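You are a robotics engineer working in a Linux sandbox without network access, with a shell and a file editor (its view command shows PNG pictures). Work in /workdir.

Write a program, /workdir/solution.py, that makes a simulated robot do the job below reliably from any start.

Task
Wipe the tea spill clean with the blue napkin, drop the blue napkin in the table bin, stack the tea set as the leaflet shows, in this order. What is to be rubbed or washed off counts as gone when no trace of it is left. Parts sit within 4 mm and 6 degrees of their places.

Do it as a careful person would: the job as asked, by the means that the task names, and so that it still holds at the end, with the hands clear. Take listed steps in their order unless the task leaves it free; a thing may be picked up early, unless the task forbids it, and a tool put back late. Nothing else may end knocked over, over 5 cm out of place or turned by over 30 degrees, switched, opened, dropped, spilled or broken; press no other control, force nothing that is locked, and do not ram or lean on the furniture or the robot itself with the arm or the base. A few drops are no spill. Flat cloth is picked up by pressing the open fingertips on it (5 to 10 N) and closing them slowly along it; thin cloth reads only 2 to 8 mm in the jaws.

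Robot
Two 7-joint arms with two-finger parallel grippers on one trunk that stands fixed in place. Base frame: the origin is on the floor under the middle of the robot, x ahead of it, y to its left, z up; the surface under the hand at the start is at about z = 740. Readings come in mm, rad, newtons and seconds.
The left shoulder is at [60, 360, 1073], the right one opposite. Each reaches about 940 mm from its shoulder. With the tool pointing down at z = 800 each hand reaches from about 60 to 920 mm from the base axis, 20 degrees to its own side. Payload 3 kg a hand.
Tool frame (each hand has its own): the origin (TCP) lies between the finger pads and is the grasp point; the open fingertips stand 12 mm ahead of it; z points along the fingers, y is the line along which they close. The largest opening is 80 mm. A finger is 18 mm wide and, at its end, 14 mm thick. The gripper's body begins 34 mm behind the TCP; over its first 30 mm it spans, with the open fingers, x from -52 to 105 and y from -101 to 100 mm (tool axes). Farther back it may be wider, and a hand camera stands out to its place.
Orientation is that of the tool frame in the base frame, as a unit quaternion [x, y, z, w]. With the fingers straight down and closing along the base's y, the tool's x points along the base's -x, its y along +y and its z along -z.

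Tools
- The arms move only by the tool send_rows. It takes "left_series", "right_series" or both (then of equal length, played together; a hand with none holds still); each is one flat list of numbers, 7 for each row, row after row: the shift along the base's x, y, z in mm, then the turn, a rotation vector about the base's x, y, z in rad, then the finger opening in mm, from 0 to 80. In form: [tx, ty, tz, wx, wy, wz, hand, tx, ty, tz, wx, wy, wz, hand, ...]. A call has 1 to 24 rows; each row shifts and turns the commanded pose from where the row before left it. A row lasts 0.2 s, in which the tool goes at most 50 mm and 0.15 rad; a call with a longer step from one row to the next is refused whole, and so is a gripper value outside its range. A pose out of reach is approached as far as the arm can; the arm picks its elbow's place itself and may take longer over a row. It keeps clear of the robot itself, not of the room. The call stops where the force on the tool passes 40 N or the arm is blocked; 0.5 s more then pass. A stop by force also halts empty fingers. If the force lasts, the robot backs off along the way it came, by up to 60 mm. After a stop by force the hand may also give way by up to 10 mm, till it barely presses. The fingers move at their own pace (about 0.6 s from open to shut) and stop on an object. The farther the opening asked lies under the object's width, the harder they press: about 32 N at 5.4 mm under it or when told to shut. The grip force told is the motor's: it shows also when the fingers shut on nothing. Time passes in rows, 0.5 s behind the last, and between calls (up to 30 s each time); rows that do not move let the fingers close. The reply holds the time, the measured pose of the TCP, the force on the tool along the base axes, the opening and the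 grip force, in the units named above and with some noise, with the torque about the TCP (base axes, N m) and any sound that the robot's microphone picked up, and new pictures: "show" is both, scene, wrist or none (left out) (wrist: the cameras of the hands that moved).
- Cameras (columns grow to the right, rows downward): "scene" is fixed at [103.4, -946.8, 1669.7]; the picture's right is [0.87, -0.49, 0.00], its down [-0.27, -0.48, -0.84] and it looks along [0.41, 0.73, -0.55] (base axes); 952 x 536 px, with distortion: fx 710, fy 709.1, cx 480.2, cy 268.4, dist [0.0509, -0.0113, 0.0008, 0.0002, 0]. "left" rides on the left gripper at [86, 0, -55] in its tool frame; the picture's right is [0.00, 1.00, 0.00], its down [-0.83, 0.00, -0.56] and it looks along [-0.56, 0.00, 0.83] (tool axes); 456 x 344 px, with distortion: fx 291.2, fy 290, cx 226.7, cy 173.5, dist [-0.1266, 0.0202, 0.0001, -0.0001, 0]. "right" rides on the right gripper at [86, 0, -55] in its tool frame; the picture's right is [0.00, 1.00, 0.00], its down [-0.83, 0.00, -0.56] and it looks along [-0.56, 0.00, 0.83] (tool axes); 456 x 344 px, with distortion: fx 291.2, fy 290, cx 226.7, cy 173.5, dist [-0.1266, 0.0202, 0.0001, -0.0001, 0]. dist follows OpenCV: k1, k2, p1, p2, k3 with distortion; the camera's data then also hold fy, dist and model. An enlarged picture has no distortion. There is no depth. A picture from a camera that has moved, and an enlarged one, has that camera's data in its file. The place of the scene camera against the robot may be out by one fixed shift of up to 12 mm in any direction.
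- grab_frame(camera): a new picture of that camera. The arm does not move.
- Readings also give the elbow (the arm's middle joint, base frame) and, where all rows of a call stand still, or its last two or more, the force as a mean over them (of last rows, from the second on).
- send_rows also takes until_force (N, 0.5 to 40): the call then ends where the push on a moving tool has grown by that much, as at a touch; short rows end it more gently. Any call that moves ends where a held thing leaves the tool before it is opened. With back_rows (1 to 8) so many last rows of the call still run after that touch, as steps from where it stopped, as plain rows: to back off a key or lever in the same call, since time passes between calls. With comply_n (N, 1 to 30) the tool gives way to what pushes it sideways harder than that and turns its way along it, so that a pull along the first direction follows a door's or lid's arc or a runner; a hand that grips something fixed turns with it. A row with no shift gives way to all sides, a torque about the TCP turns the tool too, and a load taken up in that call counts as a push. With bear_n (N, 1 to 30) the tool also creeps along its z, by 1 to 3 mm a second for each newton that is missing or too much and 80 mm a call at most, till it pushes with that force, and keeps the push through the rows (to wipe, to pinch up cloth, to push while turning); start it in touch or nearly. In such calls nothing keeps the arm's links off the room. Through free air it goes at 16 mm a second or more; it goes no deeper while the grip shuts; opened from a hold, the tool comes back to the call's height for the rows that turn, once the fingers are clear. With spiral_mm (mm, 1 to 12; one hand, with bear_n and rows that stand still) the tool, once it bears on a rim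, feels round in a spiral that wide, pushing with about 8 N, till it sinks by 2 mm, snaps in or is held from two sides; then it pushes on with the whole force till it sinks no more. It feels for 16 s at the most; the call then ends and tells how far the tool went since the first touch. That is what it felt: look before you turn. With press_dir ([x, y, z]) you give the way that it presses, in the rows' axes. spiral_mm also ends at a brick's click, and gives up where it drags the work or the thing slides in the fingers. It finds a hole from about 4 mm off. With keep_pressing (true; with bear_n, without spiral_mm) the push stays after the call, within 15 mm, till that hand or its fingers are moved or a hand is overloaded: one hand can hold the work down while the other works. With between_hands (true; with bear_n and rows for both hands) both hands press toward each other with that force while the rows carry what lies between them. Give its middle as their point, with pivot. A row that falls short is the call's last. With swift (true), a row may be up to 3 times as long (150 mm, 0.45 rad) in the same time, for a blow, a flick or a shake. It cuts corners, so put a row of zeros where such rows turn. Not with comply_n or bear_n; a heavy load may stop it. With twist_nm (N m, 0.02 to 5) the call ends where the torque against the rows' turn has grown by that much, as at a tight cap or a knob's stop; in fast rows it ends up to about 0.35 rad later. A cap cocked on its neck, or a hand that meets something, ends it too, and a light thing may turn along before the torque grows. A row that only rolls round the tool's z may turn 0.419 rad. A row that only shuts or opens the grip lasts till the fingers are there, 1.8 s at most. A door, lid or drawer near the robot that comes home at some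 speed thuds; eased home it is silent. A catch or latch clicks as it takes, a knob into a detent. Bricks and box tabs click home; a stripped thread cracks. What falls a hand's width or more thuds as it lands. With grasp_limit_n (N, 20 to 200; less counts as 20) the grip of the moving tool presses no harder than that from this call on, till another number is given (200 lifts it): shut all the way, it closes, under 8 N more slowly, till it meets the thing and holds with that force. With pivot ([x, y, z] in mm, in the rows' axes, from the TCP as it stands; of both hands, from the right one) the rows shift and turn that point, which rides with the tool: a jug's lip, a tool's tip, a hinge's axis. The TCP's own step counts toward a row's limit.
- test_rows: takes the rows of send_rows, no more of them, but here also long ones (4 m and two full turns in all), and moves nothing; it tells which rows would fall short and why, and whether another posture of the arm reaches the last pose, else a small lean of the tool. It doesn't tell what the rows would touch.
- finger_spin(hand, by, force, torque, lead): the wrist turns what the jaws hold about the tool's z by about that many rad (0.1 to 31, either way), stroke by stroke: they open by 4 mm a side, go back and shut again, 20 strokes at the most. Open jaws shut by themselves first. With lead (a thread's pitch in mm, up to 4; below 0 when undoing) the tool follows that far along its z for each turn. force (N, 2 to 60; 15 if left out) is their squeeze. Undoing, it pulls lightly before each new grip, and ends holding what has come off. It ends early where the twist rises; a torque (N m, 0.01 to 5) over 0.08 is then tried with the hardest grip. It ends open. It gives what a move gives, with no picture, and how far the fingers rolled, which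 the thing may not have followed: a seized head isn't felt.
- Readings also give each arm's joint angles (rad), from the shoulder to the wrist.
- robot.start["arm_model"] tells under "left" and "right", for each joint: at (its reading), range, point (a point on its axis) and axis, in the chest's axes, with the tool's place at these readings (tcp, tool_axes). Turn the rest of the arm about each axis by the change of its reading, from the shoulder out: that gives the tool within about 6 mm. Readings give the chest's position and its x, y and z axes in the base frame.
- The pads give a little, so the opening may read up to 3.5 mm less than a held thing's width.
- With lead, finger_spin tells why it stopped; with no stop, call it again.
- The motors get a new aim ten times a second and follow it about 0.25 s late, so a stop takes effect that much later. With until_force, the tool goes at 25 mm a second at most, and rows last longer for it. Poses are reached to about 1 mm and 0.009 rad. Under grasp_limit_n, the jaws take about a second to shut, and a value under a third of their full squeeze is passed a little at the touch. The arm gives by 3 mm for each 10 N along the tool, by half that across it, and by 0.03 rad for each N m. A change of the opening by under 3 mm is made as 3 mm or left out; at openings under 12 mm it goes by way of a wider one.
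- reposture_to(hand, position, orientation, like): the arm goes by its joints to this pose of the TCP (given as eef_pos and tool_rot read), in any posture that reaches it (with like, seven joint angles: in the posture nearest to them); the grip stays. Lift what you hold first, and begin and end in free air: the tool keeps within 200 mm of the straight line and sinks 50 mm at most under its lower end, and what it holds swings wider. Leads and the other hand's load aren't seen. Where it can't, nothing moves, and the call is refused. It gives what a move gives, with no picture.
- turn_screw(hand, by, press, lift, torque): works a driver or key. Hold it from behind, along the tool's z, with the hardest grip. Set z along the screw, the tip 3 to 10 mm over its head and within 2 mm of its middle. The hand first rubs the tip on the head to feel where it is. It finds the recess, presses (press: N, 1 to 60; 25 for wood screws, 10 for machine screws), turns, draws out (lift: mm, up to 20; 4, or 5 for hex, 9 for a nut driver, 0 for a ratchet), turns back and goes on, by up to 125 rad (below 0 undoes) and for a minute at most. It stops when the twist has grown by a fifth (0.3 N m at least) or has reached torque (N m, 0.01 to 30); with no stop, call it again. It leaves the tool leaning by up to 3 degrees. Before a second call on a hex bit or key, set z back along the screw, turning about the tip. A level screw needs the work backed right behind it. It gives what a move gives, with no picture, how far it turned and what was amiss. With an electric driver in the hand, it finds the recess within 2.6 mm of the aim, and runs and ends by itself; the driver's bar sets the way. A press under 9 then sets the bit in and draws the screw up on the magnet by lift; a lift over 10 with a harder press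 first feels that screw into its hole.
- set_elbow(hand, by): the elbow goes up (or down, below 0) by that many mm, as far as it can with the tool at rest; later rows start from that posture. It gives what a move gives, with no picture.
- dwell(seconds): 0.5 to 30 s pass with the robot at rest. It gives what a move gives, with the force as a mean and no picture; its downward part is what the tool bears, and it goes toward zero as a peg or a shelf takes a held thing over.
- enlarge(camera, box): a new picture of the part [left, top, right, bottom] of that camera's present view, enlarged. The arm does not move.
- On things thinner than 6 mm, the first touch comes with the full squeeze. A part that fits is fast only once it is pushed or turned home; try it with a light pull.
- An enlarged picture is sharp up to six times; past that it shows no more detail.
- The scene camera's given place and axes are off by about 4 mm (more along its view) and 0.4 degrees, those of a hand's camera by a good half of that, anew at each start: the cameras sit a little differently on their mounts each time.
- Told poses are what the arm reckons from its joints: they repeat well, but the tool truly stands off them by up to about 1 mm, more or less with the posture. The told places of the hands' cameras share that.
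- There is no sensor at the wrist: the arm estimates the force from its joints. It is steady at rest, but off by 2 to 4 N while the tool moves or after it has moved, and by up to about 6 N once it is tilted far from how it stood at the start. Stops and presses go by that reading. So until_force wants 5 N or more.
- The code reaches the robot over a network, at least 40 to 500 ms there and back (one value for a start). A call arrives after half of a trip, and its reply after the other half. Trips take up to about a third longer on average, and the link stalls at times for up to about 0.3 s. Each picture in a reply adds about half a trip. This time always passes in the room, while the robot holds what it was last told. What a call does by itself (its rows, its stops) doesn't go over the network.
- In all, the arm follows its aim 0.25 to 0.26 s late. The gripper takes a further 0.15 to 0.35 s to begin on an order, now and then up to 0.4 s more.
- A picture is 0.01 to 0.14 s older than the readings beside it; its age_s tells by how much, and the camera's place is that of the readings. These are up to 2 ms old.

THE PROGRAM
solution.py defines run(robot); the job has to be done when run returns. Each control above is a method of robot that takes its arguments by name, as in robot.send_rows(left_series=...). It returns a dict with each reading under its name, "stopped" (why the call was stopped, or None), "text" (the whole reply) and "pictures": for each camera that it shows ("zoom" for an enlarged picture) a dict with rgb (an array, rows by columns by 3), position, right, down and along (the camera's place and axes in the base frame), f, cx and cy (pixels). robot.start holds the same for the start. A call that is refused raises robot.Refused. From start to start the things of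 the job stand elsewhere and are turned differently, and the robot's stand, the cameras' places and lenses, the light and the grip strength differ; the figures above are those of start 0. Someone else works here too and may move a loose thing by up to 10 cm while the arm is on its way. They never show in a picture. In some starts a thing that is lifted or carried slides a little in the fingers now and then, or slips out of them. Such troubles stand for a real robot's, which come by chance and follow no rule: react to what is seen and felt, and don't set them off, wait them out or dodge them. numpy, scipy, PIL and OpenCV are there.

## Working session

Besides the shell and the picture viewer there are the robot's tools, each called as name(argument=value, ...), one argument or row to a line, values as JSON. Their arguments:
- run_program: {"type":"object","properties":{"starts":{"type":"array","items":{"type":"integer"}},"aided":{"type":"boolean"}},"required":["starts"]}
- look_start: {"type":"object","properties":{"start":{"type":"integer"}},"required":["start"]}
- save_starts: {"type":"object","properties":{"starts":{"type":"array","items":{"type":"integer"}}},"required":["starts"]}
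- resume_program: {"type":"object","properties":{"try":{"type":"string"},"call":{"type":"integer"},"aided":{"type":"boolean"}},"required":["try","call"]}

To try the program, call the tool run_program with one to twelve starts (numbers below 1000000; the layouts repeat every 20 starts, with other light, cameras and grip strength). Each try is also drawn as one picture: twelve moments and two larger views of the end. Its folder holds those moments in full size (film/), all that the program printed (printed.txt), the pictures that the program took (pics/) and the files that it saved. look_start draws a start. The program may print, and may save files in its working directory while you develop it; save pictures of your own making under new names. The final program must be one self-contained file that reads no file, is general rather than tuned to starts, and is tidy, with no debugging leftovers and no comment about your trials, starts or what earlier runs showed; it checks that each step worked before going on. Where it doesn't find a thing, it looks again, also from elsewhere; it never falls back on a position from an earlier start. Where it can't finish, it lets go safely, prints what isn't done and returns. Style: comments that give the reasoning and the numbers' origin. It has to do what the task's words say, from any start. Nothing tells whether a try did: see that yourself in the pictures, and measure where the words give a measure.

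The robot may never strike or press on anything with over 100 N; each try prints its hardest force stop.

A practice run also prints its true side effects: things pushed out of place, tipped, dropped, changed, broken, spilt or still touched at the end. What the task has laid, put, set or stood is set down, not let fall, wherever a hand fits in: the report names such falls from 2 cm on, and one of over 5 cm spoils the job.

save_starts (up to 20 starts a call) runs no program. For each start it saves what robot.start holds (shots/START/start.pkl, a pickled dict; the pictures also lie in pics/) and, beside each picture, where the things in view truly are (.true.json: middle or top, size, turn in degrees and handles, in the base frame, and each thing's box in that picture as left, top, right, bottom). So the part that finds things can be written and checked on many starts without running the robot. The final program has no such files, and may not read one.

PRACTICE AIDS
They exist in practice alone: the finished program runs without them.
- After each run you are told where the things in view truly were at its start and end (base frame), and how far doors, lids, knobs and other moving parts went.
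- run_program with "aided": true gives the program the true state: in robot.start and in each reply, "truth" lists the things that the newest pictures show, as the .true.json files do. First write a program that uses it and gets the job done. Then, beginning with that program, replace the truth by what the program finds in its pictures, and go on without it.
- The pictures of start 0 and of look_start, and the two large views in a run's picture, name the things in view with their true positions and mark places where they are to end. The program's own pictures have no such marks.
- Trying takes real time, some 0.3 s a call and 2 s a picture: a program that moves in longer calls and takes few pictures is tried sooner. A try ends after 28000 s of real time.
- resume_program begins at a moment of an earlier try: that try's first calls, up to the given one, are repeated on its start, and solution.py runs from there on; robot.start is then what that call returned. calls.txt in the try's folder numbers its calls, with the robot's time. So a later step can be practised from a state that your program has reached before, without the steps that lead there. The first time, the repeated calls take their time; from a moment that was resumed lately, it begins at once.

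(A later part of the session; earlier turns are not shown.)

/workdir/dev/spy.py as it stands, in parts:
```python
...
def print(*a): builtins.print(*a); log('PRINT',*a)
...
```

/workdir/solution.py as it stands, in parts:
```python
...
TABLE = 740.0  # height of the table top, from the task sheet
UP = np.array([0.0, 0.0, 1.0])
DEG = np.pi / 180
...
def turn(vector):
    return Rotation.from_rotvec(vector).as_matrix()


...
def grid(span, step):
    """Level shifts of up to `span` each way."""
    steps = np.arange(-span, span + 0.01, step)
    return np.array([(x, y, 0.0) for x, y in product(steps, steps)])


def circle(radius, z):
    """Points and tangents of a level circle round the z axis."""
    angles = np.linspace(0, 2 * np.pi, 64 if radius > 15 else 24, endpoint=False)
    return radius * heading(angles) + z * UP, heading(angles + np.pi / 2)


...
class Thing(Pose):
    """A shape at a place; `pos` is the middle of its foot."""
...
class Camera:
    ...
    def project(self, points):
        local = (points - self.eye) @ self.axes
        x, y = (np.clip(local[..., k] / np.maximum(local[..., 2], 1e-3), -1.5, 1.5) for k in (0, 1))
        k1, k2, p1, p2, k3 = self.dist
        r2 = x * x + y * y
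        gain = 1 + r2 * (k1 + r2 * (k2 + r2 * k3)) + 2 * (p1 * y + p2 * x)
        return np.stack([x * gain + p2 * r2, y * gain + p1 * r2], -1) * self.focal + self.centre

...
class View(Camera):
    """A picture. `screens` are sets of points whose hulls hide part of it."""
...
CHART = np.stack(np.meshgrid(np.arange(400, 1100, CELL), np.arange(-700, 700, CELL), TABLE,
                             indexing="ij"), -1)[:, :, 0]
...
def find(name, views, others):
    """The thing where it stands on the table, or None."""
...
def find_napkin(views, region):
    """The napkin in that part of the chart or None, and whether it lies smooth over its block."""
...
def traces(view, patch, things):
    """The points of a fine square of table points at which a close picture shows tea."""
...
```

View /workdir/tmp/t231.png

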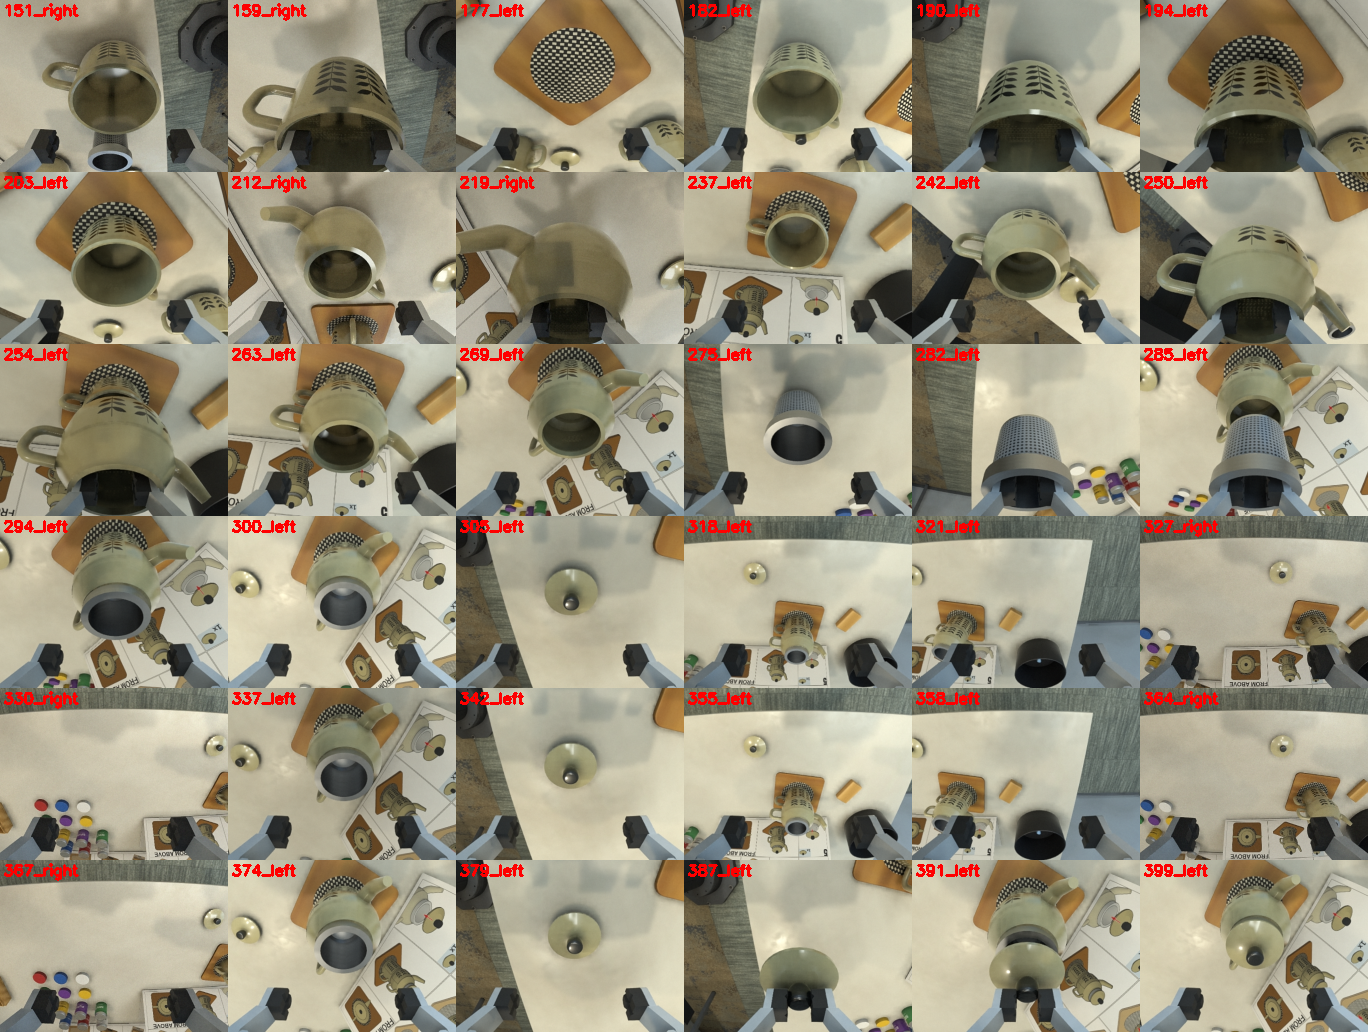

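run_program(
  starts=[232,233,234,235,236,237,238,239,240,241,242,243],
)

```text
start 232: the program ran to its end; ended at 396 s after 254 calls; force stops 0; side effects: none; picture: runs/037_start232/film.png
truly, at the start (base frame, mm): blue napkin middle [645.0, 315.0, 759.0], its own corners [[590.0, 367.0, 750.0], [590.0, 262.0, 752.0], [700.0, 262.0, 751.0], [700.0, 368.0, 751.0]], 100% lying open; table bin top [831.0, 321.0, 744.0], turned -1.0 degrees; square trivet middle [785.0, 93.0, 743.0], turned -105.0 degrees; tea cup middle [610.0, 146.0, 773.0], turned -85.0 degrees; teapot middle [739.0, -151.0, 777.0], turned -147.0 degrees; tea strainer middle [580.0, -224.0, 771.0], turned -108.0 degrees; teapot lid middle [635.0, -3.0, 756.0], turned 11.0 degrees; table bin middle [831.0, 321.0, 790.0], turned -1.0 degrees
truly, at the end (base frame, mm): blue napkin middle [849.0, 323.0, 756.0], its own corners [[806.0, 302.0, 748.0], [880.0, 283.0, 781.0], [904.0, 341.0, 747.0], [827.0, 373.0, 789.0]], 48% lying open; table bin top [831.0, 321.0, 744.0], turned -1.0 degrees; square trivet middle [785.0, 93.0, 743.0], turned -105.0 degrees; tea cup middle [780.0, 77.0, 780.0], turned -105.0 degrees; teapot middle [786.0, 96.0, 841.0], turned -105.0 degrees; tea strainer middle [784.0, 93.0, 857.0], turned -78.0 degrees; teapot lid middle [784.0, 93.0, 897.0], turned 26.0 degrees; napkin rest middle [645.0, 315.0, 751.0], turned -90.0 degrees
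Done.

start 233: the program ran to its end; ended at 469 s after 287 calls; force stops 0; side effects: none; picture: runs/037_start233/film.png
truly, at the start (base frame, mm): blue napkin middle [615.0, 104.0, 759.0], its own corners [[540.0, 116.0, 750.0], [599.0, 29.0, 752.0], [690.0, 91.0, 751.0], [631.0, 178.0, 751.0]], 100% lying open; square trivet middle [789.0, -3.0, 743.0], turned -92.0 degrees; tea cup middle [614.0, -27.0, 773.0], turned -103.0 degrees; teapot middle [757.0, -323.0, 777.0], turned -80.0 degrees; tea strainer middle [736.0, -140.0, 771.0], turned -162.0 degrees; teapot lid middle [606.0, -193.0, 756.0], turned -26.0 degrees; table bin middle [832.0, 212.0, 790.0], turned -17.0 degrees
truly, at the end (base frame, mm): blue napkin middle [826.0, 216.0, 753.0], its own corners [[782.0, 202.0, 774.0], [832.0, 166.0, 754.0], [869.0, 216.0, 774.0], [830.0, 249.0, 783.0]], 43% lying open; square trivet middle [789.0, -3.0, 743.0], turned -92.0 degrees; tea cup middle [788.0, -20.0, 780.0], turned -92.0 degrees; teapot middle [788.0, -2.0, 841.0], turned -92.0 degrees; tea strainer middle [789.0, -3.0, 857.0], turned -164.0 degrees; teapot lid middle [788.0, -2.0, 897.0], turned -28.0 degrees
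Done.

start 234: the program ran to its end; ended at 503 s after 327 calls; force stops 0; side effects: none; picture: runs/037_start234/film.png
truly, at the start (base frame, mm): blue napkin middle [656.0, 274.0, 759.0], its own corners [[610.0, 334.0, 750.0], [594.0, 230.0, 752.0], [702.0, 213.0, 751.0], [719.0, 317.0, 751.0]], 100% lying open; tea spill middle [630.0, 225.0, 740.0], turned 0.0 degrees; square trivet middle [773.0, 135.0, 743.0], turned -87.0 degrees; tea cup middle [630.0, 130.0, 773.0], turned 89.0 degrees; teapot middle [704.0, -57.0, 777.0], turned 98.0 degrees; tea strainer middle [802.0, -202.0, 771.0], turned -10.0 degrees; teapot lid middle [598.0, -6.0, 756.0], turned -1.0 degrees; napkin rest middle [656.0, 274.0, 751.0], turned -99.0 degrees
truly, at the end (base frame, mm): square trivet middle [773.0, 135.0, 743.0], turned -87.0 degrees; tea cup middle [775.0, 118.0, 780.0], turned -87.0 degrees; teapot middle [773.0, 137.0, 841.0], turned -86.0 degrees; tea strainer middle [773.0, 135.0, 857.0], turned 24.0 degrees; teapot lid middle [773.0, 135.0, 897.0], turned 18.0 degrees
Done.

start 235: the program ran to its end; ended at 321 s after 195 calls; force stops 0; side effects: none; picture: runs/037_start235/film.png
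truly, at the start (base frame, mm): blue napkin middle [645.0, 165.0, 759.0], its own corners [[590.0, 217.0, 750.0], [590.0, 112.0, 752.0], [700.0, 112.0, 751.0], [700.0, 218.0, 751.0]], 100% lying open; tea spill middle [630.0, 25.0, 740.0], turned 0.0 degrees; table bin top [856.0, 137.0, 744.0], turned 10.0 degrees; square trivet middle [787.0, -87.0, 743.0], turned -85.0 degrees; tea cup middle [613.0, -106.0, 773.0], turned -173.0 degrees; teapot middle [736.0, -337.0, 777.0], turned 102.0 degrees; tea strainer middle [560.0, -403.0, 771.0], turned -105.0 degrees; teapot lid middle [589.0, -264.0, 756.0], turned -12.0 degrees; table bin middle [856.0, 137.0, 790.0], turned 10.0 degrees
truly, at the end (base frame, mm): blue napkin middle [848.0, 154.0, 752.0], its own corners [[781.0, 162.0, 766.0], [854.0, 100.0, 745.0], [905.0, 177.0, 744.0], [841.0, 203.0, 744.0]], 57% lying open; table bin top [856.0, 137.0, 744.0], turned 10.0 degrees; square trivet middle [787.0, -87.0, 743.0], turned -85.0 degrees; tea cup middle [789.0, -104.0, 780.0], turned -85.0 degrees; teapot middle [786.0, -85.0, 841.0], turned -85.0 degrees; tea strainer middle [788.0, -86.0, 857.0], turned -85.0 degrees; teapot lid middle [787.0, -87.0, 897.0], turned -7.0 degrees
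Done.

start 236: the program ran to its end; ended at 504 s after 303 calls; force stops 0; side effects: none; picture: runs/037_start236/film.png
truly, at the start (base frame, mm): blue napkin middle [709.0, 162.0, 759.0], its own corners [[638.0, 188.0, 750.0], [681.0, 91.0, 752.0], [781.0, 136.0, 751.0], [739.0, 233.0, 751.0]], 100% lying open; tea spill middle [630.0, 125.0, 740.0], turned 0.0 degrees; square trivet middle [750.0, -40.0, 743.0], turned 87.0 degrees; tea cup middle [575.0, 100.0, 773.0], turned 121.0 degrees; teapot middle [734.0, -284.0, 777.0], turned 145.0 degrees; tea strainer middle [578.0, -254.0, 771.0], turned -38.0 degrees; teapot lid middle [603.0, -58.0, 756.0], turned -83.0 degrees; table bin middle [896.0, 277.0, 790.0], turned -3.0 degrees
truly, at the end (base frame, mm): blue napkin middle [880.0, 277.0, 750.0], its own corners [[827.0, 321.0, 755.0], [833.0, 238.0, 746.0], [928.0, 225.0, 760.0], [929.0, 317.0, 751.0]], 72% lying open; square trivet middle [750.0, -40.0, 743.0], turned 87.0 degrees; tea cup middle [750.0, -58.0, 780.0], turned -93.0 degrees; teapot middle [751.0, -38.0, 841.0], turned -93.0 degrees; tea strainer middle [751.0, -41.0, 857.0], turned -26.0 degrees; teapot lid middle [751.0, -41.0, 897.0], turned -86.0 degrees
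Done.

start 237: the program ran to its end; ended at 388 s after 247 calls; force stops 0; side effects: none; picture: runs/037_start237/film.png
truly, at the start (base frame, mm): blue napkin middle [617.0, 267.0, 759.0], its own corners [[569.0, 326.0, 750.0], [556.0, 221.0, 752.0], [665.0, 209.0, 751.0], [678.0, 313.0, 751.0]], 100% lying open; square trivet middle [776.0, 129.0, 743.0], turned -92.0 degrees; tea cup middle [641.0, 139.0, 773.0], turned -88.0 degrees; teapot middle [758.0, -161.0, 777.0], turned 57.0 degrees; tea strainer middle [611.0, -220.0, 771.0], turned 148.0 degrees; teapot lid middle [599.0, -73.0, 756.0], turned -31.0 degrees
truly, at the end (base frame, mm): blue napkin middle [590.0, 245.0, 751.0], its own corners [[572.0, 307.0, 753.0], [553.0, 208.0, 753.0], [641.0, 212.0, 762.0], [621.0, 278.0, 752.0]], 53% lying open; square trivet middle [776.0, 129.0, 743.0], turned -92.0 degrees; tea cup middle [702.0, -57.0, 773.0], turned -87.0 degrees; teapot middle [758.0, -161.0, 777.0], turned 57.0 degrees; tea strainer middle [611.0, -220.0, 771.0], turned 148.0 degrees; teapot lid middle [599.0, -73.0, 756.0], turned -31.0 degrees
Trying to wipe the spill: the block stands too near the tea
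Trying to wipe the spill: no way to move the block
Trying to wipe the spill: no way to move the block
Trying to wipe the spill: no way to move the block
Trying to wipe the spill: no way to move the block
Trying to wipe the spill: no way to move the block
Not done: wipe the spill; drop the napkin in the bin; put the napkin's block back; stack the tea set

start 238: the program ran to its end; ended at 542 s after 314 calls; force stops 0; side effects: none; picture: runs/037_start238/film.png
truly, at the start (base frame, mm): blue napkin middle [645.0, 265.0, 759.0], its own corners [[590.0, 317.0, 750.0], [590.0, 212.0, 752.0], [700.0, 212.0, 751.0], [700.0, 318.0, 751.0]], 100% lying open; tea spill middle [630.0, 125.0, 740.0], turned 0.0 degrees; square trivet middle [761.0, -10.0, 743.0], turned -92.0 degrees; tea cup middle [599.0, 5.0, 773.0], turned 125.0 degrees; teapot middle [708.0, -254.0, 777.0], turned 84.0 degrees; tea strainer middle [546.0, -239.0, 771.0], turned 56.0 degrees; teapot lid middle [597.0, -119.0, 756.0], turned -10.0 degrees
truly, at the end (base frame, mm): blue napkin middle [899.0, 263.0, 752.0], its own corners [[854.0, 231.0, 744.0], [918.0, 217.0, 748.0], [948.0, 259.0, 746.0], [886.0, 310.0, 747.0]], 50% lying open; square trivet middle [787.0, -18.0, 743.0], turned -101.0 degrees; tea cup middle [784.0, -36.0, 780.0], turned -100.0 degrees; teapot middle [787.0, -17.0, 841.0], turned -101.0 degrees; tea strainer middle [787.0, -17.0, 857.0], turned 62.0 degrees; teapot lid middle [786.0, -17.0, 897.0], turned -6.0 degrees
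Trying to stack the tea set: the trivet is not where it should be
Trying to stack the tea set: the cup is not where it should be
Done.

start 239: the program ran to its end; ended at 480 s after 302 calls; force stops 0; side effects: none; picture: runs/037_start239/film.png
truly, at the start (base frame, mm): blue napkin middle [713.0, 172.0, 759.0], its own corners [[650.0, 213.0, 750.0], [669.0, 110.0, 752.0], [777.0, 130.0, 751.0], [758.0, 234.0, 751.0]], 100% lying open; tea spill middle [630.0, 125.0, 740.0], turned 0.0 degrees; square trivet middle [748.0, -64.0, 743.0], turned -178.0 degrees; tea cup middle [585.0, 88.0, 773.0], turned 82.0 degrees; teapot middle [748.0, -273.0, 777.0], turned 38.0 degrees; tea strainer middle [593.0, -267.0, 771.0], turned -128.0 degrees; teapot lid middle [587.0, -114.0, 756.0], turned -29.0 degrees
truly, at the end (base frame, mm): square trivet middle [748.0, -64.0, 743.0], turned -178.0 degrees; tea cup middle [749.0, -81.0, 780.0], turned -88.0 degrees; teapot middle [749.0, -62.0, 841.0], turned -88.0 degrees
Done.

start 240: the program ran to its end; ended at 485 s after 327 calls; force stops 0; side effects: none; picture: runs/037_start240/film.png
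truly, at the start (base frame, mm): blue napkin middle [645.0, 265.0, 759.0], its own corners [[590.0, 317.0, 750.0], [590.0, 212.0, 752.0], [700.0, 212.0, 751.0], [700.0, 318.0, 751.0]], 100% lying open; tea spill middle [630.0, 125.0, 740.0], turned 0.0 degrees; square trivet middle [785.0, 57.0, 743.0], turned -95.0 degrees; tea cup middle [609.0, 20.0, 773.0], turned 61.0 degrees; teapot middle [774.0, -150.0, 777.0], turned -5.0 degrees; tea strainer middle [712.0, -309.0, 771.0], turned -23.0 degrees; teapot lid middle [554.0, -153.0, 756.0], turned 137.0 degrees
truly, at the end (base frame, mm): square trivet middle [785.0, 56.0, 743.0], turned -95.0 degrees; tea cup middle [784.0, 40.0, 780.0], turned -95.0 degrees; teapot middle [786.0, 59.0, 841.0], turned -94.0 degrees; tea strainer middle [784.0, 56.0, 857.0], turned 3.0 degrees; teapot lid middle [784.0, 55.0, 897.0], turned 162.0 degrees
Trying to stack the tea set: the cup is not where it should be
Done.

start 241: the program ran to its end; ended at 384 s after 241 calls; force stops 0; side effects: none; picture: runs/037_start241/film.png
truly, at the start (base frame, mm): blue napkin middle [645.0, 265.0, 759.0], its own corners [[590.0, 317.0, 750.0], [590.0, 212.0, 752.0], [700.0, 212.0, 751.0], [700.0, 318.0, 751.0]], 100% lying open; tea spill middle [630.0, 125.0, 740.0], turned 0.0 degrees; square trivet middle [780.0, 3.0, 743.0], turned -86.0 degrees; tea cup middle [600.0, 9.0, 773.0], turned -44.0 degrees; teapot middle [752.0, -239.0, 777.0], turned 119.0 degrees; tea strainer middle [594.0, -258.0, 771.0], turned 7.0 degrees; teapot lid middle [609.0, -140.0, 756.0], turned -31.0 degrees; table bin middle [900.0, 274.0, 790.0], turned 5.0 degrees
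truly, at the end (base frame, mm): square trivet middle [780.0, 2.0, 743.0], turned -86.0 degrees; tea cup middle [781.0, -14.0, 780.0], turned -86.0 degrees; teapot middle [780.0, 4.0, 841.0], turned -86.0 degrees; tea strainer middle [780.0, 2.0, 857.0], turned 27.0 degrees; teapot lid middle [780.0, 2.0, 897.0], turned -11.0 degrees
Done.

start 242: the program ran to its end; ended at 474 s after 314 calls; force stops 0; side effects: none; picture: runs/037_start242/film.png
truly, at the start (base frame, mm): blue napkin middle [621.0, 52.0, 759.0], its own corners [[553.0, 87.0, 750.0], [583.0, -14.0, 752.0], [688.0, 18.0, 751.0], [658.0, 118.0, 751.0]], 100% lying open; square trivet middle [776.0, -53.0, 743.0], turned 179.0 degrees; tea cup middle [606.0, -80.0, 773.0], turned -53.0 degrees; teapot middle [789.0, -254.0, 777.0], turned -99.0 degrees; tea strainer middle [612.0, -343.0, 771.0], turned -14.0 degrees; teapot lid middle [669.0, -245.0, 756.0], turned -5.0 degrees
truly, at the end (base frame, mm): blue napkin middle [909.0, 150.0, 753.0], its own corners [[865.0, 127.0, 774.0], [911.0, 117.0, 779.0], [953.0, 183.0, 769.0], [883.0, 195.0, 744.0]], 47% lying open; square trivet middle [776.0, -53.0, 743.0], turned 179.0 degrees; tea cup middle [776.0, -70.0, 780.0], turned -91.0 degrees; teapot middle [777.0, -52.0, 841.0], turned -91.0 degrees; teapot lid middle [777.0, -53.0, 897.0], turned 9.0 degrees
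Trying to stack the tea set: the strainer is not where it should be
Done.

start 243: the program ran to its end; ended at 397 s after 253 calls; force stops 0; side effects: none; picture: runs/037_start243/film.png
truly, at the start (base frame, mm): blue napkin middle [645.0, 365.0, 759.0], its own corners [[590.0, 417.0, 750.0], [590.0, 312.0, 752.0], [700.0, 312.0, 751.0], [700.0, 418.0, 751.0]], 100% lying open; square trivet middle [785.0, 119.0, 743.0], turned 98.0 degrees; tea cup middle [617.0, 214.0, 773.0], turned 170.0 degrees; teapot middle [731.0, -148.0, 777.0], turned -63.0 degrees; tea strainer middle [597.0, -85.0, 771.0], turned -103.0 degrees; teapot lid middle [616.0, 53.0, 756.0], turned 13.0 degrees
truly, at the end (base frame, mm): square trivet middle [785.0, 119.0, 743.0], turned 98.0 degrees; tea cup middle [787.0, 102.0, 780.0], turned -83.0 degrees; teapot middle [785.0, 120.0, 841.0], turned -82.0 degrees; tea strainer middle [786.0, 119.0, 857.0], turned -80.0 degrees; teapot lid middle [785.0, 119.0, 897.0], turned 21.0 degrees; napkin rest middle [645.0, 365.0, 751.0], turned -90.0 degrees
Done.
```

View /workdir/runs/037_start237/film.png

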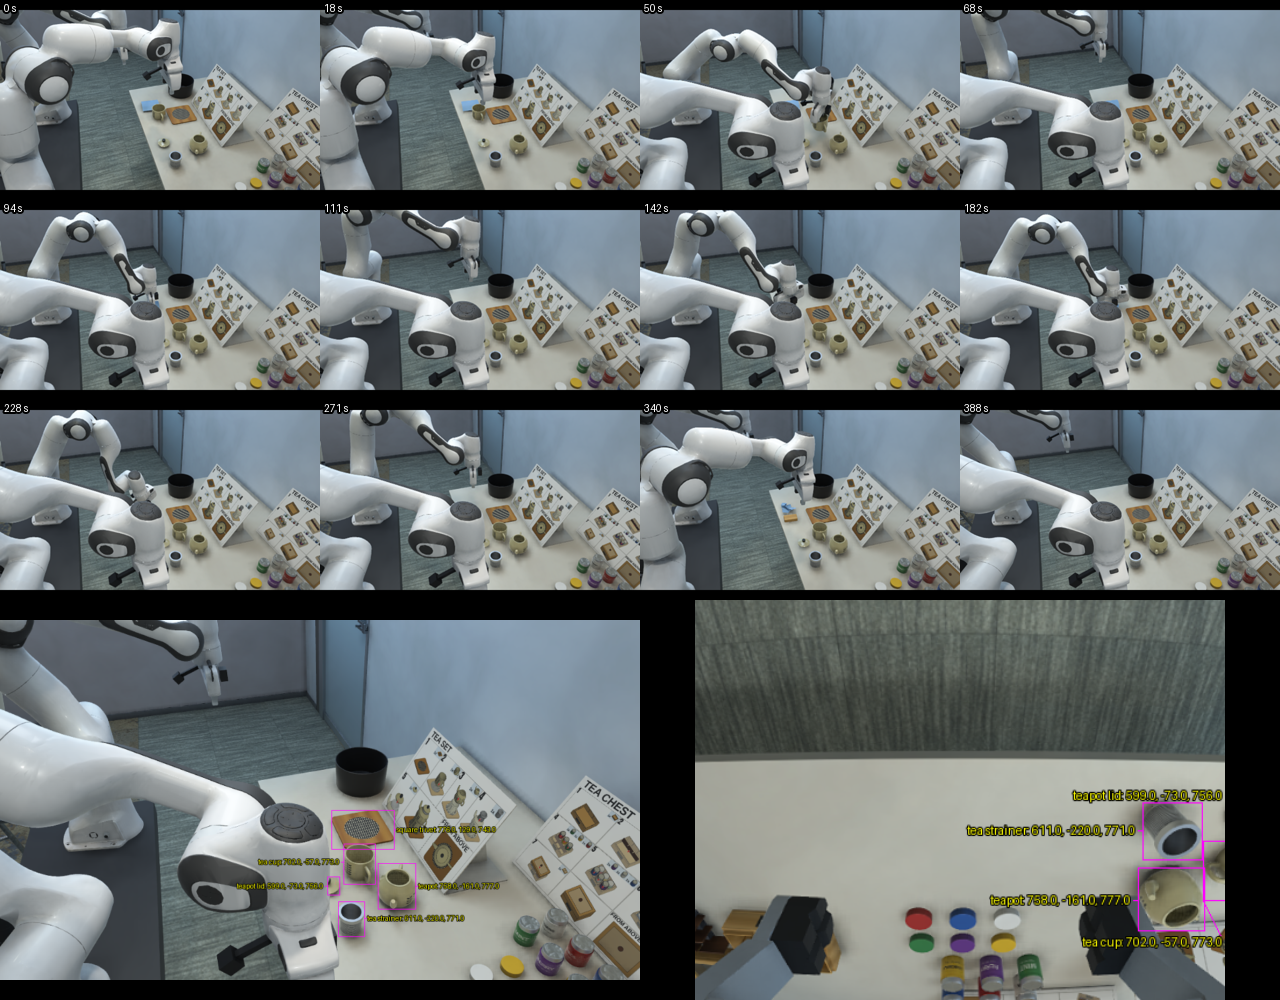

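```bash
cd /workdir && cp solution.py tmp/final_v3.py && cat > dev/tile.py <<'EOF'
import glob,cv2,sys,numpy as np
d,a,b=sys.argv[1],int(sys.argv[2]),int(sys.argv[3])
ps=sorted(glob.glob(f'/workdir/runs/{d}/pics/*.png'))[a:b]
ims=[]
for p in ps:
    i=cv2.resize(cv2.imread(p),(228,172),interpolation=cv2.INTER_AREA); cv2.putText(i,p.split('/')[-1][:-4],(3,15),0,0.5,(0,0,255),2); ims.append(i)
while len(ims)%7: ims.append(ims[0]*0)
cv2.imwrite('/workdir/tmp/tile.png',np.vstack([np.hstack(ims[i:i+7]) for i in range(0,len(ims),7)]))
EOF
ls runs/037_start237/pics/*.png | wc -l; python dev/tile.py 037_start237 3 52; cat dev/spy.py; ls dev
```

```text
62


# ======== development only: logging ========
import builtins, pickle, time, traceback, functools
_L=open('log.txt','w',buffering=1); _T={}; _now=[0]; _n=[0]; _depth=[0]; _calls=[0]
np.set_printoptions(precision=1,suppress=True,linewidth=200)
_NAMES={'trivet':'square trivet','cup':'tea cup','teapot':'teapot','strainer':'tea strainer','lid':'teapot lid','bin':'table bin','napkin':'blue napkin','block':'napkin rest'}
def log(*a): builtins.print(f'{_calls[0]:3d} {_now[0]:6.1f}',' '*_depth[0],*a,file=_L)
def print(*a): builtins.print(*a); log('PRINT',*a)
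def _truth(name):
    t=_T.get(_NAMES[name])
    if not t: return ''
    c=np.array(t.get('centre',t.get('top')),float)+{'cup':-17,'teapot':2}.get(name,0)*heading(t.get('yaw',0)*DEG)
    return f" true {c[:2]} z{t.get('foot_top_z',c[2])} yaw {t.get('yaw')} tilt {t.get('tilt')}"
def _s(x):
    if isinstance(x,Thing): return f'{x.name}{x.pos} y{wrap(x.yaw)/DEG:.1f} t{x.tilt/DEG:.1f}'
    if isinstance(x,Pose): return f'{x.pos} y{wrap(x.yaw)/DEG:.0f} l{np.arcsin(np.clip(x.rot[:,2]@heading(x.yaw),-1,1))/DEG:.0f}'
    if isinstance(x,Plan): return f'cost {x.cost:.1f} {x.arm.name} {_s(x.pick)} -> {_s(x.place)}'
    if isinstance(x,Arm): return x.name
    if isinstance(x,View): return f'#{x.n}'
    if isinstance(x,np.ndarray) and x.ndim==2: return f'{len(x)}pts '+(f'{x.min(0)}..{x.max(0)}' if len(x) else '')
    if isinstance(x,list) and len(x)>5: return f'[{len(x)}]'
    if isinstance(x,(list,tuple)): return '('+', '.join(map(_s,x))+')'
    if isinstance(x,float): return f'{x:.2f}'
    return str(x)[:60]
def _wrap(cls,name,after=None):
    f=getattr(cls,name,None)
    if f is None: return
    @functools.wraps(f)
    def g(self,*a,**k):
        log(name,*map(_s,a)); _depth[0]+=1; t=time.process_time()
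        try:
            r=f(self,*a,**k)
            if r is not None or after: log('=',_s(r) if r is not None else '',after(self,r,*a) if after else '',f'cpu {time.process_time()-t:.1f}')
            return r
        finally: _depth[0]-=1
    setattr(cls,name,g)
_AFTER={'take_stock':lambda j,r,*a:f'draped {j.draped} tea {_s(j.table.tea)}'+''.join('\n              '+_s(t)+_truth(t.name) for t in j.things.values()),
 'measure':lambda j,r,v,n,*a:f'{_s(j.things[n])} sup {support(j.things[n],[v],j.others(n)):.2f}'+_truth(n),
 'next_part':lambda j,r:str([round(float(j.misfit(n)),2) for n in STACK]),
 'see_load':lambda j,r,arm:f'#{_n[0]-1} {_s(arm.held)} w {arm.width}'+_truth(arm.held.name),
 'take':lambda j,r,arm,*a:f'w {arm.width} intool {arm.pose.to_own(arm.held.pos)}','take_napkin':lambda j,r,arm,*a:f'w {arm.width}','rub':lambda j,r,arm,*a:f'w {arm.width}'}
for _m in [m for m in vars(Job) if not m.startswith('_') and m not in('others','use','nearest_arm','cost','obstacles','holds','plans','seat','is_seated','wipe_area','check_hold','check_napkin','parts_on','inspect','locate','misfit','clearance','note','ways_to_seat','locate_napkin')]: _wrap(Job,_m,_AFTER.get(_m))
_wrap(Arm,'lower',lambda a,r,*x:f'{a.pose.pos} F{a.reading[a.name+"_contact_force"]}')
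_wrap(Arm,'calibrate',lambda a,r,*x:f'{a.calibrated} {a.mount[:3]}')
_look=Arm.look
def _look2(self,*a,**k):
    v=_look(self,*a,**k); v.n=_n[0]; _n[0]+=1
    p=dict(self.robot.pic); p.update(cam=self.name,truth=dict(_T),mount=self.mount.copy(),state={k:x for k,x in self.reading.items() if k not in('pictures','truth','text','arm_model')},
        things=[(t.name,t.pos,t.rot) for t in _job[0].things.values()],held=self.load and (self.held.name,self.held.pos,self.held.rot))
    p['png']=cv2.imencode('.png',p.pop('rgb'))[1]
    pickle.dump(p,open('shot%03d.pkl'%v.n,'wb')); return v
Arm.look=_look2
_job=[]; _init=Job.__init__
def _init2(self,robot): _job.append(self); _init(self,robot)
Job.__init__=_init2
class _Spy:
    def __init__(s,r): s.r=r; s.start=r.start; s.Refused=r.Refused; s.see(r.start)
    def see(s,x):
        for t in x.get('truth') or []:
            o=_T.get(t['name']); _T[t['name']]=t
            if o and 'centre' in o and 'centre' in t and norm(np.subtract(o['centre'],t['centre']))>3 and not any(a.load and _NAMES[a.held.name]==t['name'] for a in _job[0].arms): log('   truth moved',t['name'],o['centre'],'->',t['centre'],t.get('yaw'),t.get('tilt'))
    def __getattr__(s,n):
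        def f(**k):
            x=getattr(s.r,n)(**k); _calls[0]+=1; _now[0]=x.get('time',_now[0]); s.see(x)
            for p in (x.get('pictures') or {}).values(): s.pic=p
            for a in (_job[0].arms if _job and n=='send_rows' else []):
                if a.load and a.name+'_series' in k: log('   . w',x[a.name+'_gripper_width'],x[a.name+'_grasp_force'],'z',x[a.name+'_eef_pos'][2],'F',x[a.name+'_contact_force'])
            odd=[l[:230] for l in x['text'].split('\n') if not l.startswith(('left_','right_','chest','time','left joints','right joints','taken')) and 'as was asked' not in l and 'every row is in reach' not in l]
            if odd and n not in('enlarge',): log('  !',n,*odd)
            return x
        return f
_run=run
ATTEMPTS=int(open('/workdir/dev/attempts').read())
def run(robot):
    try: _run(_Spy(robot))
    except Exception: log(traceback.format_exc()); raise
    log('cpu',time.process_time())
__pycache__
attempts
build.sh
ed.py
ends.py
ends2.py
grips.py
judge.py
lg.sh
off.py
p1_shapes.py
p2_vision.py
p3_find.py
p4_arm.py
p5_job.py
prof.py
spy.py
tile.py
truth.py
xlib.py
```

View /workdir/tmp/tile.png

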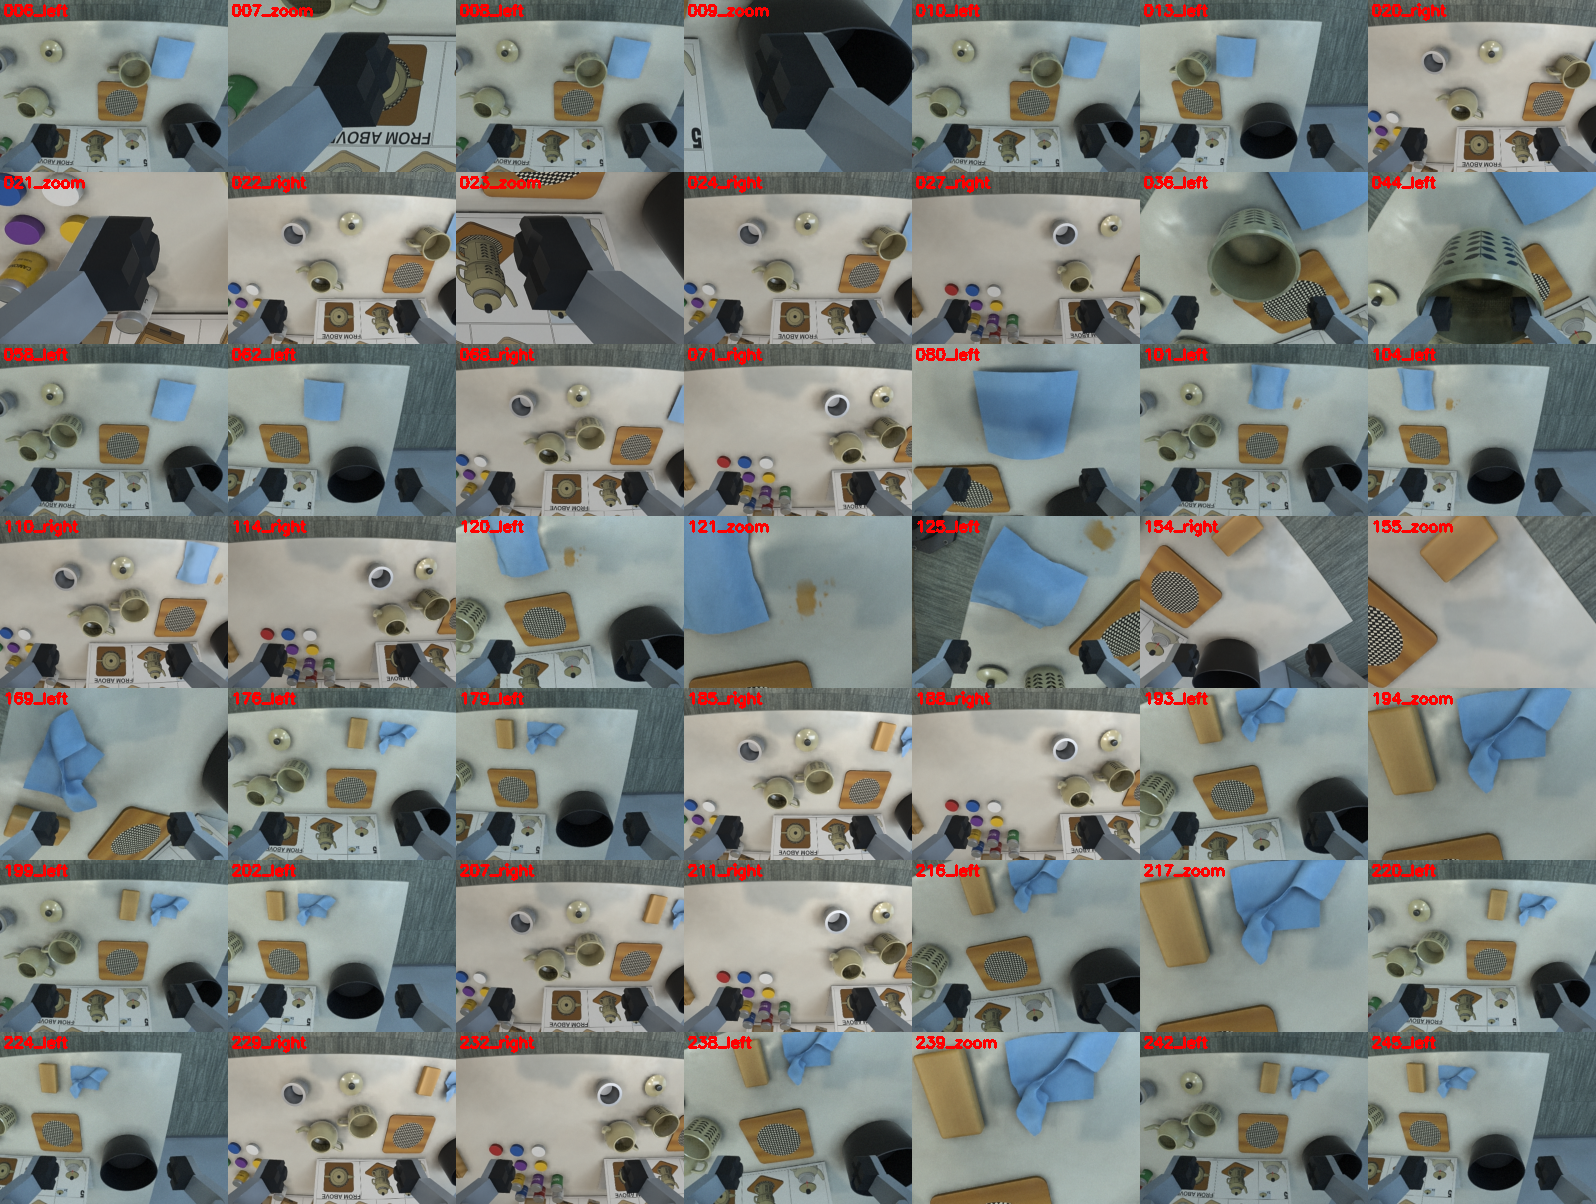

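```bash
cd /workdir && cat dev/off.py | head -40; cat runs/037_start237/pics/155_zoom.json; sed -n 68,140p runs/037_start237/calls.txt | tr '\n' ';'; cat dev/attempts; cat dev/lg.sh
```

```text
"""offline helpers"""
import sys,pickle,glob,time,os
os.environ['OMP_NUM_THREADS']='1'
sys.path.insert(0,'/workdir/dev')
from tile import tile
for f in sorted(glob.glob('/workdir/dev/p[0-9]_*.py')): exec(compile(open(f).read(),f,'exec'),globals())
np.set_printoptions(precision=1,suppress=True,linewidth=160)
NAMES={'trivet':'square trivet','cup':'tea cup','teapot':'teapot','strainer':'tea strainer','lid':'teapot lid','bin':'table bin','napkin':'blue napkin','block':'napkin rest'}
def true_thing(n,T):
    t=T.get(NAMES[n])
    if t is None: return None
    c=np.array(t.get('centre',t.get('top')),float)
    if n=='napkin':
        k=np.array(t['own_corners']); yaw=bearing(k[3]+k[2]-k[0]-k[1])
    else: yaw=t['yaw']*DEG+(np.pi/2 if n=='block' else 0)
    z=c[2]-SHAPES[n].height/2 if 'centre' in t and n!='napkin' else 740
    c=c+{'cup':-17,'teapot':2}.get(n,0)*heading(yaw); c[2]=z
    return Thing(n,c,turn(yaw*UP))
def shot(run,n):
    p=pickle.load(open(f'/workdir/runs/{run}/shot{n:03d}.pkl','rb')); p['rgb']=cv2.imdecode(p['png'],1)
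    h=p['cam']; s=p['state']
    pose=Pose(s[h+'_eef_pos'],Rotation.from_quat(s[h+'_tool_rot']).as_matrix())
    v=View(p,p['mount'],[pose.to_base(np.array(list(product(*box.T)))) for box in gripper_boxes(s[h+'_gripper_width'])[:4]])
    v.pose=pose; v.truth=p['truth']; v.hand=h; v.state=s; v.things={n:Thing(n,a,b) for n,a,b in p['things']}; v.held=p['held'] and Thing(*p['held']); v.width=s[h+'_gripper_width']
    return v
def S(x): return f'{x.name}{x.pos} y{wrap(x.yaw)/DEG:.1f} t{x.tilt/DEG:.1f}'
def draw(v,things,others=(),k=1.5):
    im=cv2.resize(v.rgb[...,::-1],None,fx=k,fy=k,interpolation=cv2.INTER_CUBIC)
    for t in things:
        pts,n,e,w=v.match(t,others or things,0.7)
        for q,ww in zip(v.project(t.to_base(pts)),w):
            cv2.circle(im,tuple(np.int32(((q+.5)*k-.5)*16)),14,(0,255,0) if ww>0 else (0,0,255),-1,cv2.LINE_AA,4)
    return im[:int(344*k)]
class FakeRobot:
    start=pickle.load(open('/workdir/shots/0/start.pkl','rb'))
import json
def pic(run,name):
    f=f'/workdir/runs/{run}/pics/{name}'; d=json.load(open(f+'.json')); d['rgb']=cv2.imread(f+'.png')[...,::-1]
    return View(d,np.zeros(6))
{"position": [543.2, 136.0, 1015.4], "right": [-0.7158, 0.6982, -0.0011], "down": [0.5771, 0.5927, 0.5618], "along": [0.3929, 0.4016, -0.8273], "f": 419.7, "cx": 229.7, "cy": 270.1, "age_s": 0.126}68 89.5 s send_rows;69 90.9 s send_rows;70 91.8 s send_rows;71 93.8 s send_rows;72 95.7 s send_rows;73 96.9 s send_rows;74 98.9 s send_rows;75 99.6 s send_rows;76 101.2 s send_rows;77 103.2 s send_rows;78 104.5 s send_rows;79 106.7 s send_rows;80 107.7 s send_rows;81 109.3 s send_rows;82 110.8 s send_rows;83 111.6 s send_rows;84 111.7 s grab_frame;85 113.7 s send_rows;86 114.5 s send_rows;87 114.5 s grab_frame;88 116.9 s send_rows;89 117.7 s send_rows;90 121.4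 s send_rows;91 122.2 s send_rows;92 122.3 s grab_frame;93 125.0 s send_rows;94 125.8 s send_rows;95 125.9 s grab_frame;96 129.6 s send_rows;97 130.3 s send_rows;98 133.9 s send_rows;99 135.4 s send_rows;100 135.5 s grab_frame;101 135.6 s enlarge;102 138.2 s send_rows;103 139.8 s send_rows;104 140.6 s send_rows;105 140.6 s grab_frame;106 142.1 s send_rows;107 143.5 s send_rows;108 144.3 s send_rows;109 146.7 s send_rows;110 160.7 s send_rows;111 164.1 s send_rows;112 166.0 s send_rows;113 168.2 s send_rows;114 169.9 s send_rows;115 170.7 s send_rows;116 174.5 s send_rows;117 176.6 s send_rows;118 182.0 s send_rows;119 187.4 s send_rows;120 192.8 s send_rows;121 193.9 s send_rows;122 196.3 s send_rows;123 198.1 s send_rows;124 202.7 s send_rows;125 203.5 s send_rows;126 208.6 s send_rows;127 209.4 s send_rows;128 209.5 s grab_frame;129 209.6 s enlarge;130 214.9 s send_rows;131 215.7 s send_rows;132 219.4 s send_rows;133 221.2 s send_rows;134 221.9 s send_rows;135 225.7 s send_rows;136 227.8 s send_rows;137 230.8 s send_rows;138 231.7 s send_rows;139 233.9 s send_rows;140 234.8 s send_rows;6
#!/bin/sh
# lg.sh run from-pattern n
sed -n "/$2/,\$p" /workdir/runs/$1/log.txt | grep "sup 0\|= cost\|truth moved\|PRINT\|= True \[\|!\| #.* w \|= .* \[[0-9.]*, [0-9.]*, [0-9.]*, " | sed 's/ cpu.*//; s/  */ /g; s/intool//; s/ t0.0//; s/\.0\b//g' | cut -d' ' -f3- | cut -c1-170 | head -${3:-30}
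```

```bash
cd /workdir && cat > tmp/a237.py <<'EOF'
import sys,json; sys.dont_write_bytecode=True; sys.path.insert(0,'/workdir')
from solution import *
from PIL import Image
np.set_printoptions(precision=1,suppress=True)
d='/workdir/runs/037_start237/pics/'
def V(n):
    j=json.load(open(d+n+'.json')); j['rgb']=np.array(Image.open(d+n+'.png').convert('RGB')); return View(j,np.zeros(6))
vs=[V(n) for n in('176_left','179_left','185_right')]
b=find('block',vs,()); print('block seen',b.pos,b.yaw/DEG)
n0,sm=find_napkin([V('058_left'),V('062_left')],np.ones(CHART.shape[:2],bool)); print('napkin before',n0.pos,n0.yaw/DEG,sm)
z=V('155_zoom')
im=z.rgb.copy()
for p in [(580,140),(580,120),(600,140),(600,120)]:
    bel=Thing('block',(*p,TABLE),n0.rot)
    patch=np.array([625,225,TABLE])+grid(70,0.5).reshape(281,281,3)
    t=traces(z,patch,[bel,Thing('trivet',(776,129,TABLE),turn(-92*DEG*UP))]); print(p,len(t),t.min(0) if len(t) else '',t.max(0) if len(t) else '')
bel=Thing('block',(*np.round(b.pos[:2]/20)*20,TABLE),n0.rot)
cv2.polylines(im,[cv2.convexHull(np.int32(z.project(bel.skin)))],True,(255,0,0))
for u in z.project(traces(z,patch,[bel,Thing('trivet',(776,129,TABLE),turn(-92*DEG*UP))])): cv2.circle(im,tuple(np.int32(u)),1,(0,0,255))
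Image.fromarray(im).save('/workdir/tmp/a237.png')
EOF
python tmp/a237.py
```

```text
block seen [580.5 143.3 740. ] -186.48022453269326
napkin before [614.2 268.9 740. ] -186.72864894490806 True
(580, 140) 411 [568. 155. 740.] [635.5 169.  740. ]
(580, 120) 3650 [555. 155. 740.] [635.5 170.5 740. ]
(600, 140) 356 [555. 155. 740.] [563.  170.5 740. ]
(600, 120) 3650 [555. 155. 740.] [635.5 170.5 740. ]
```

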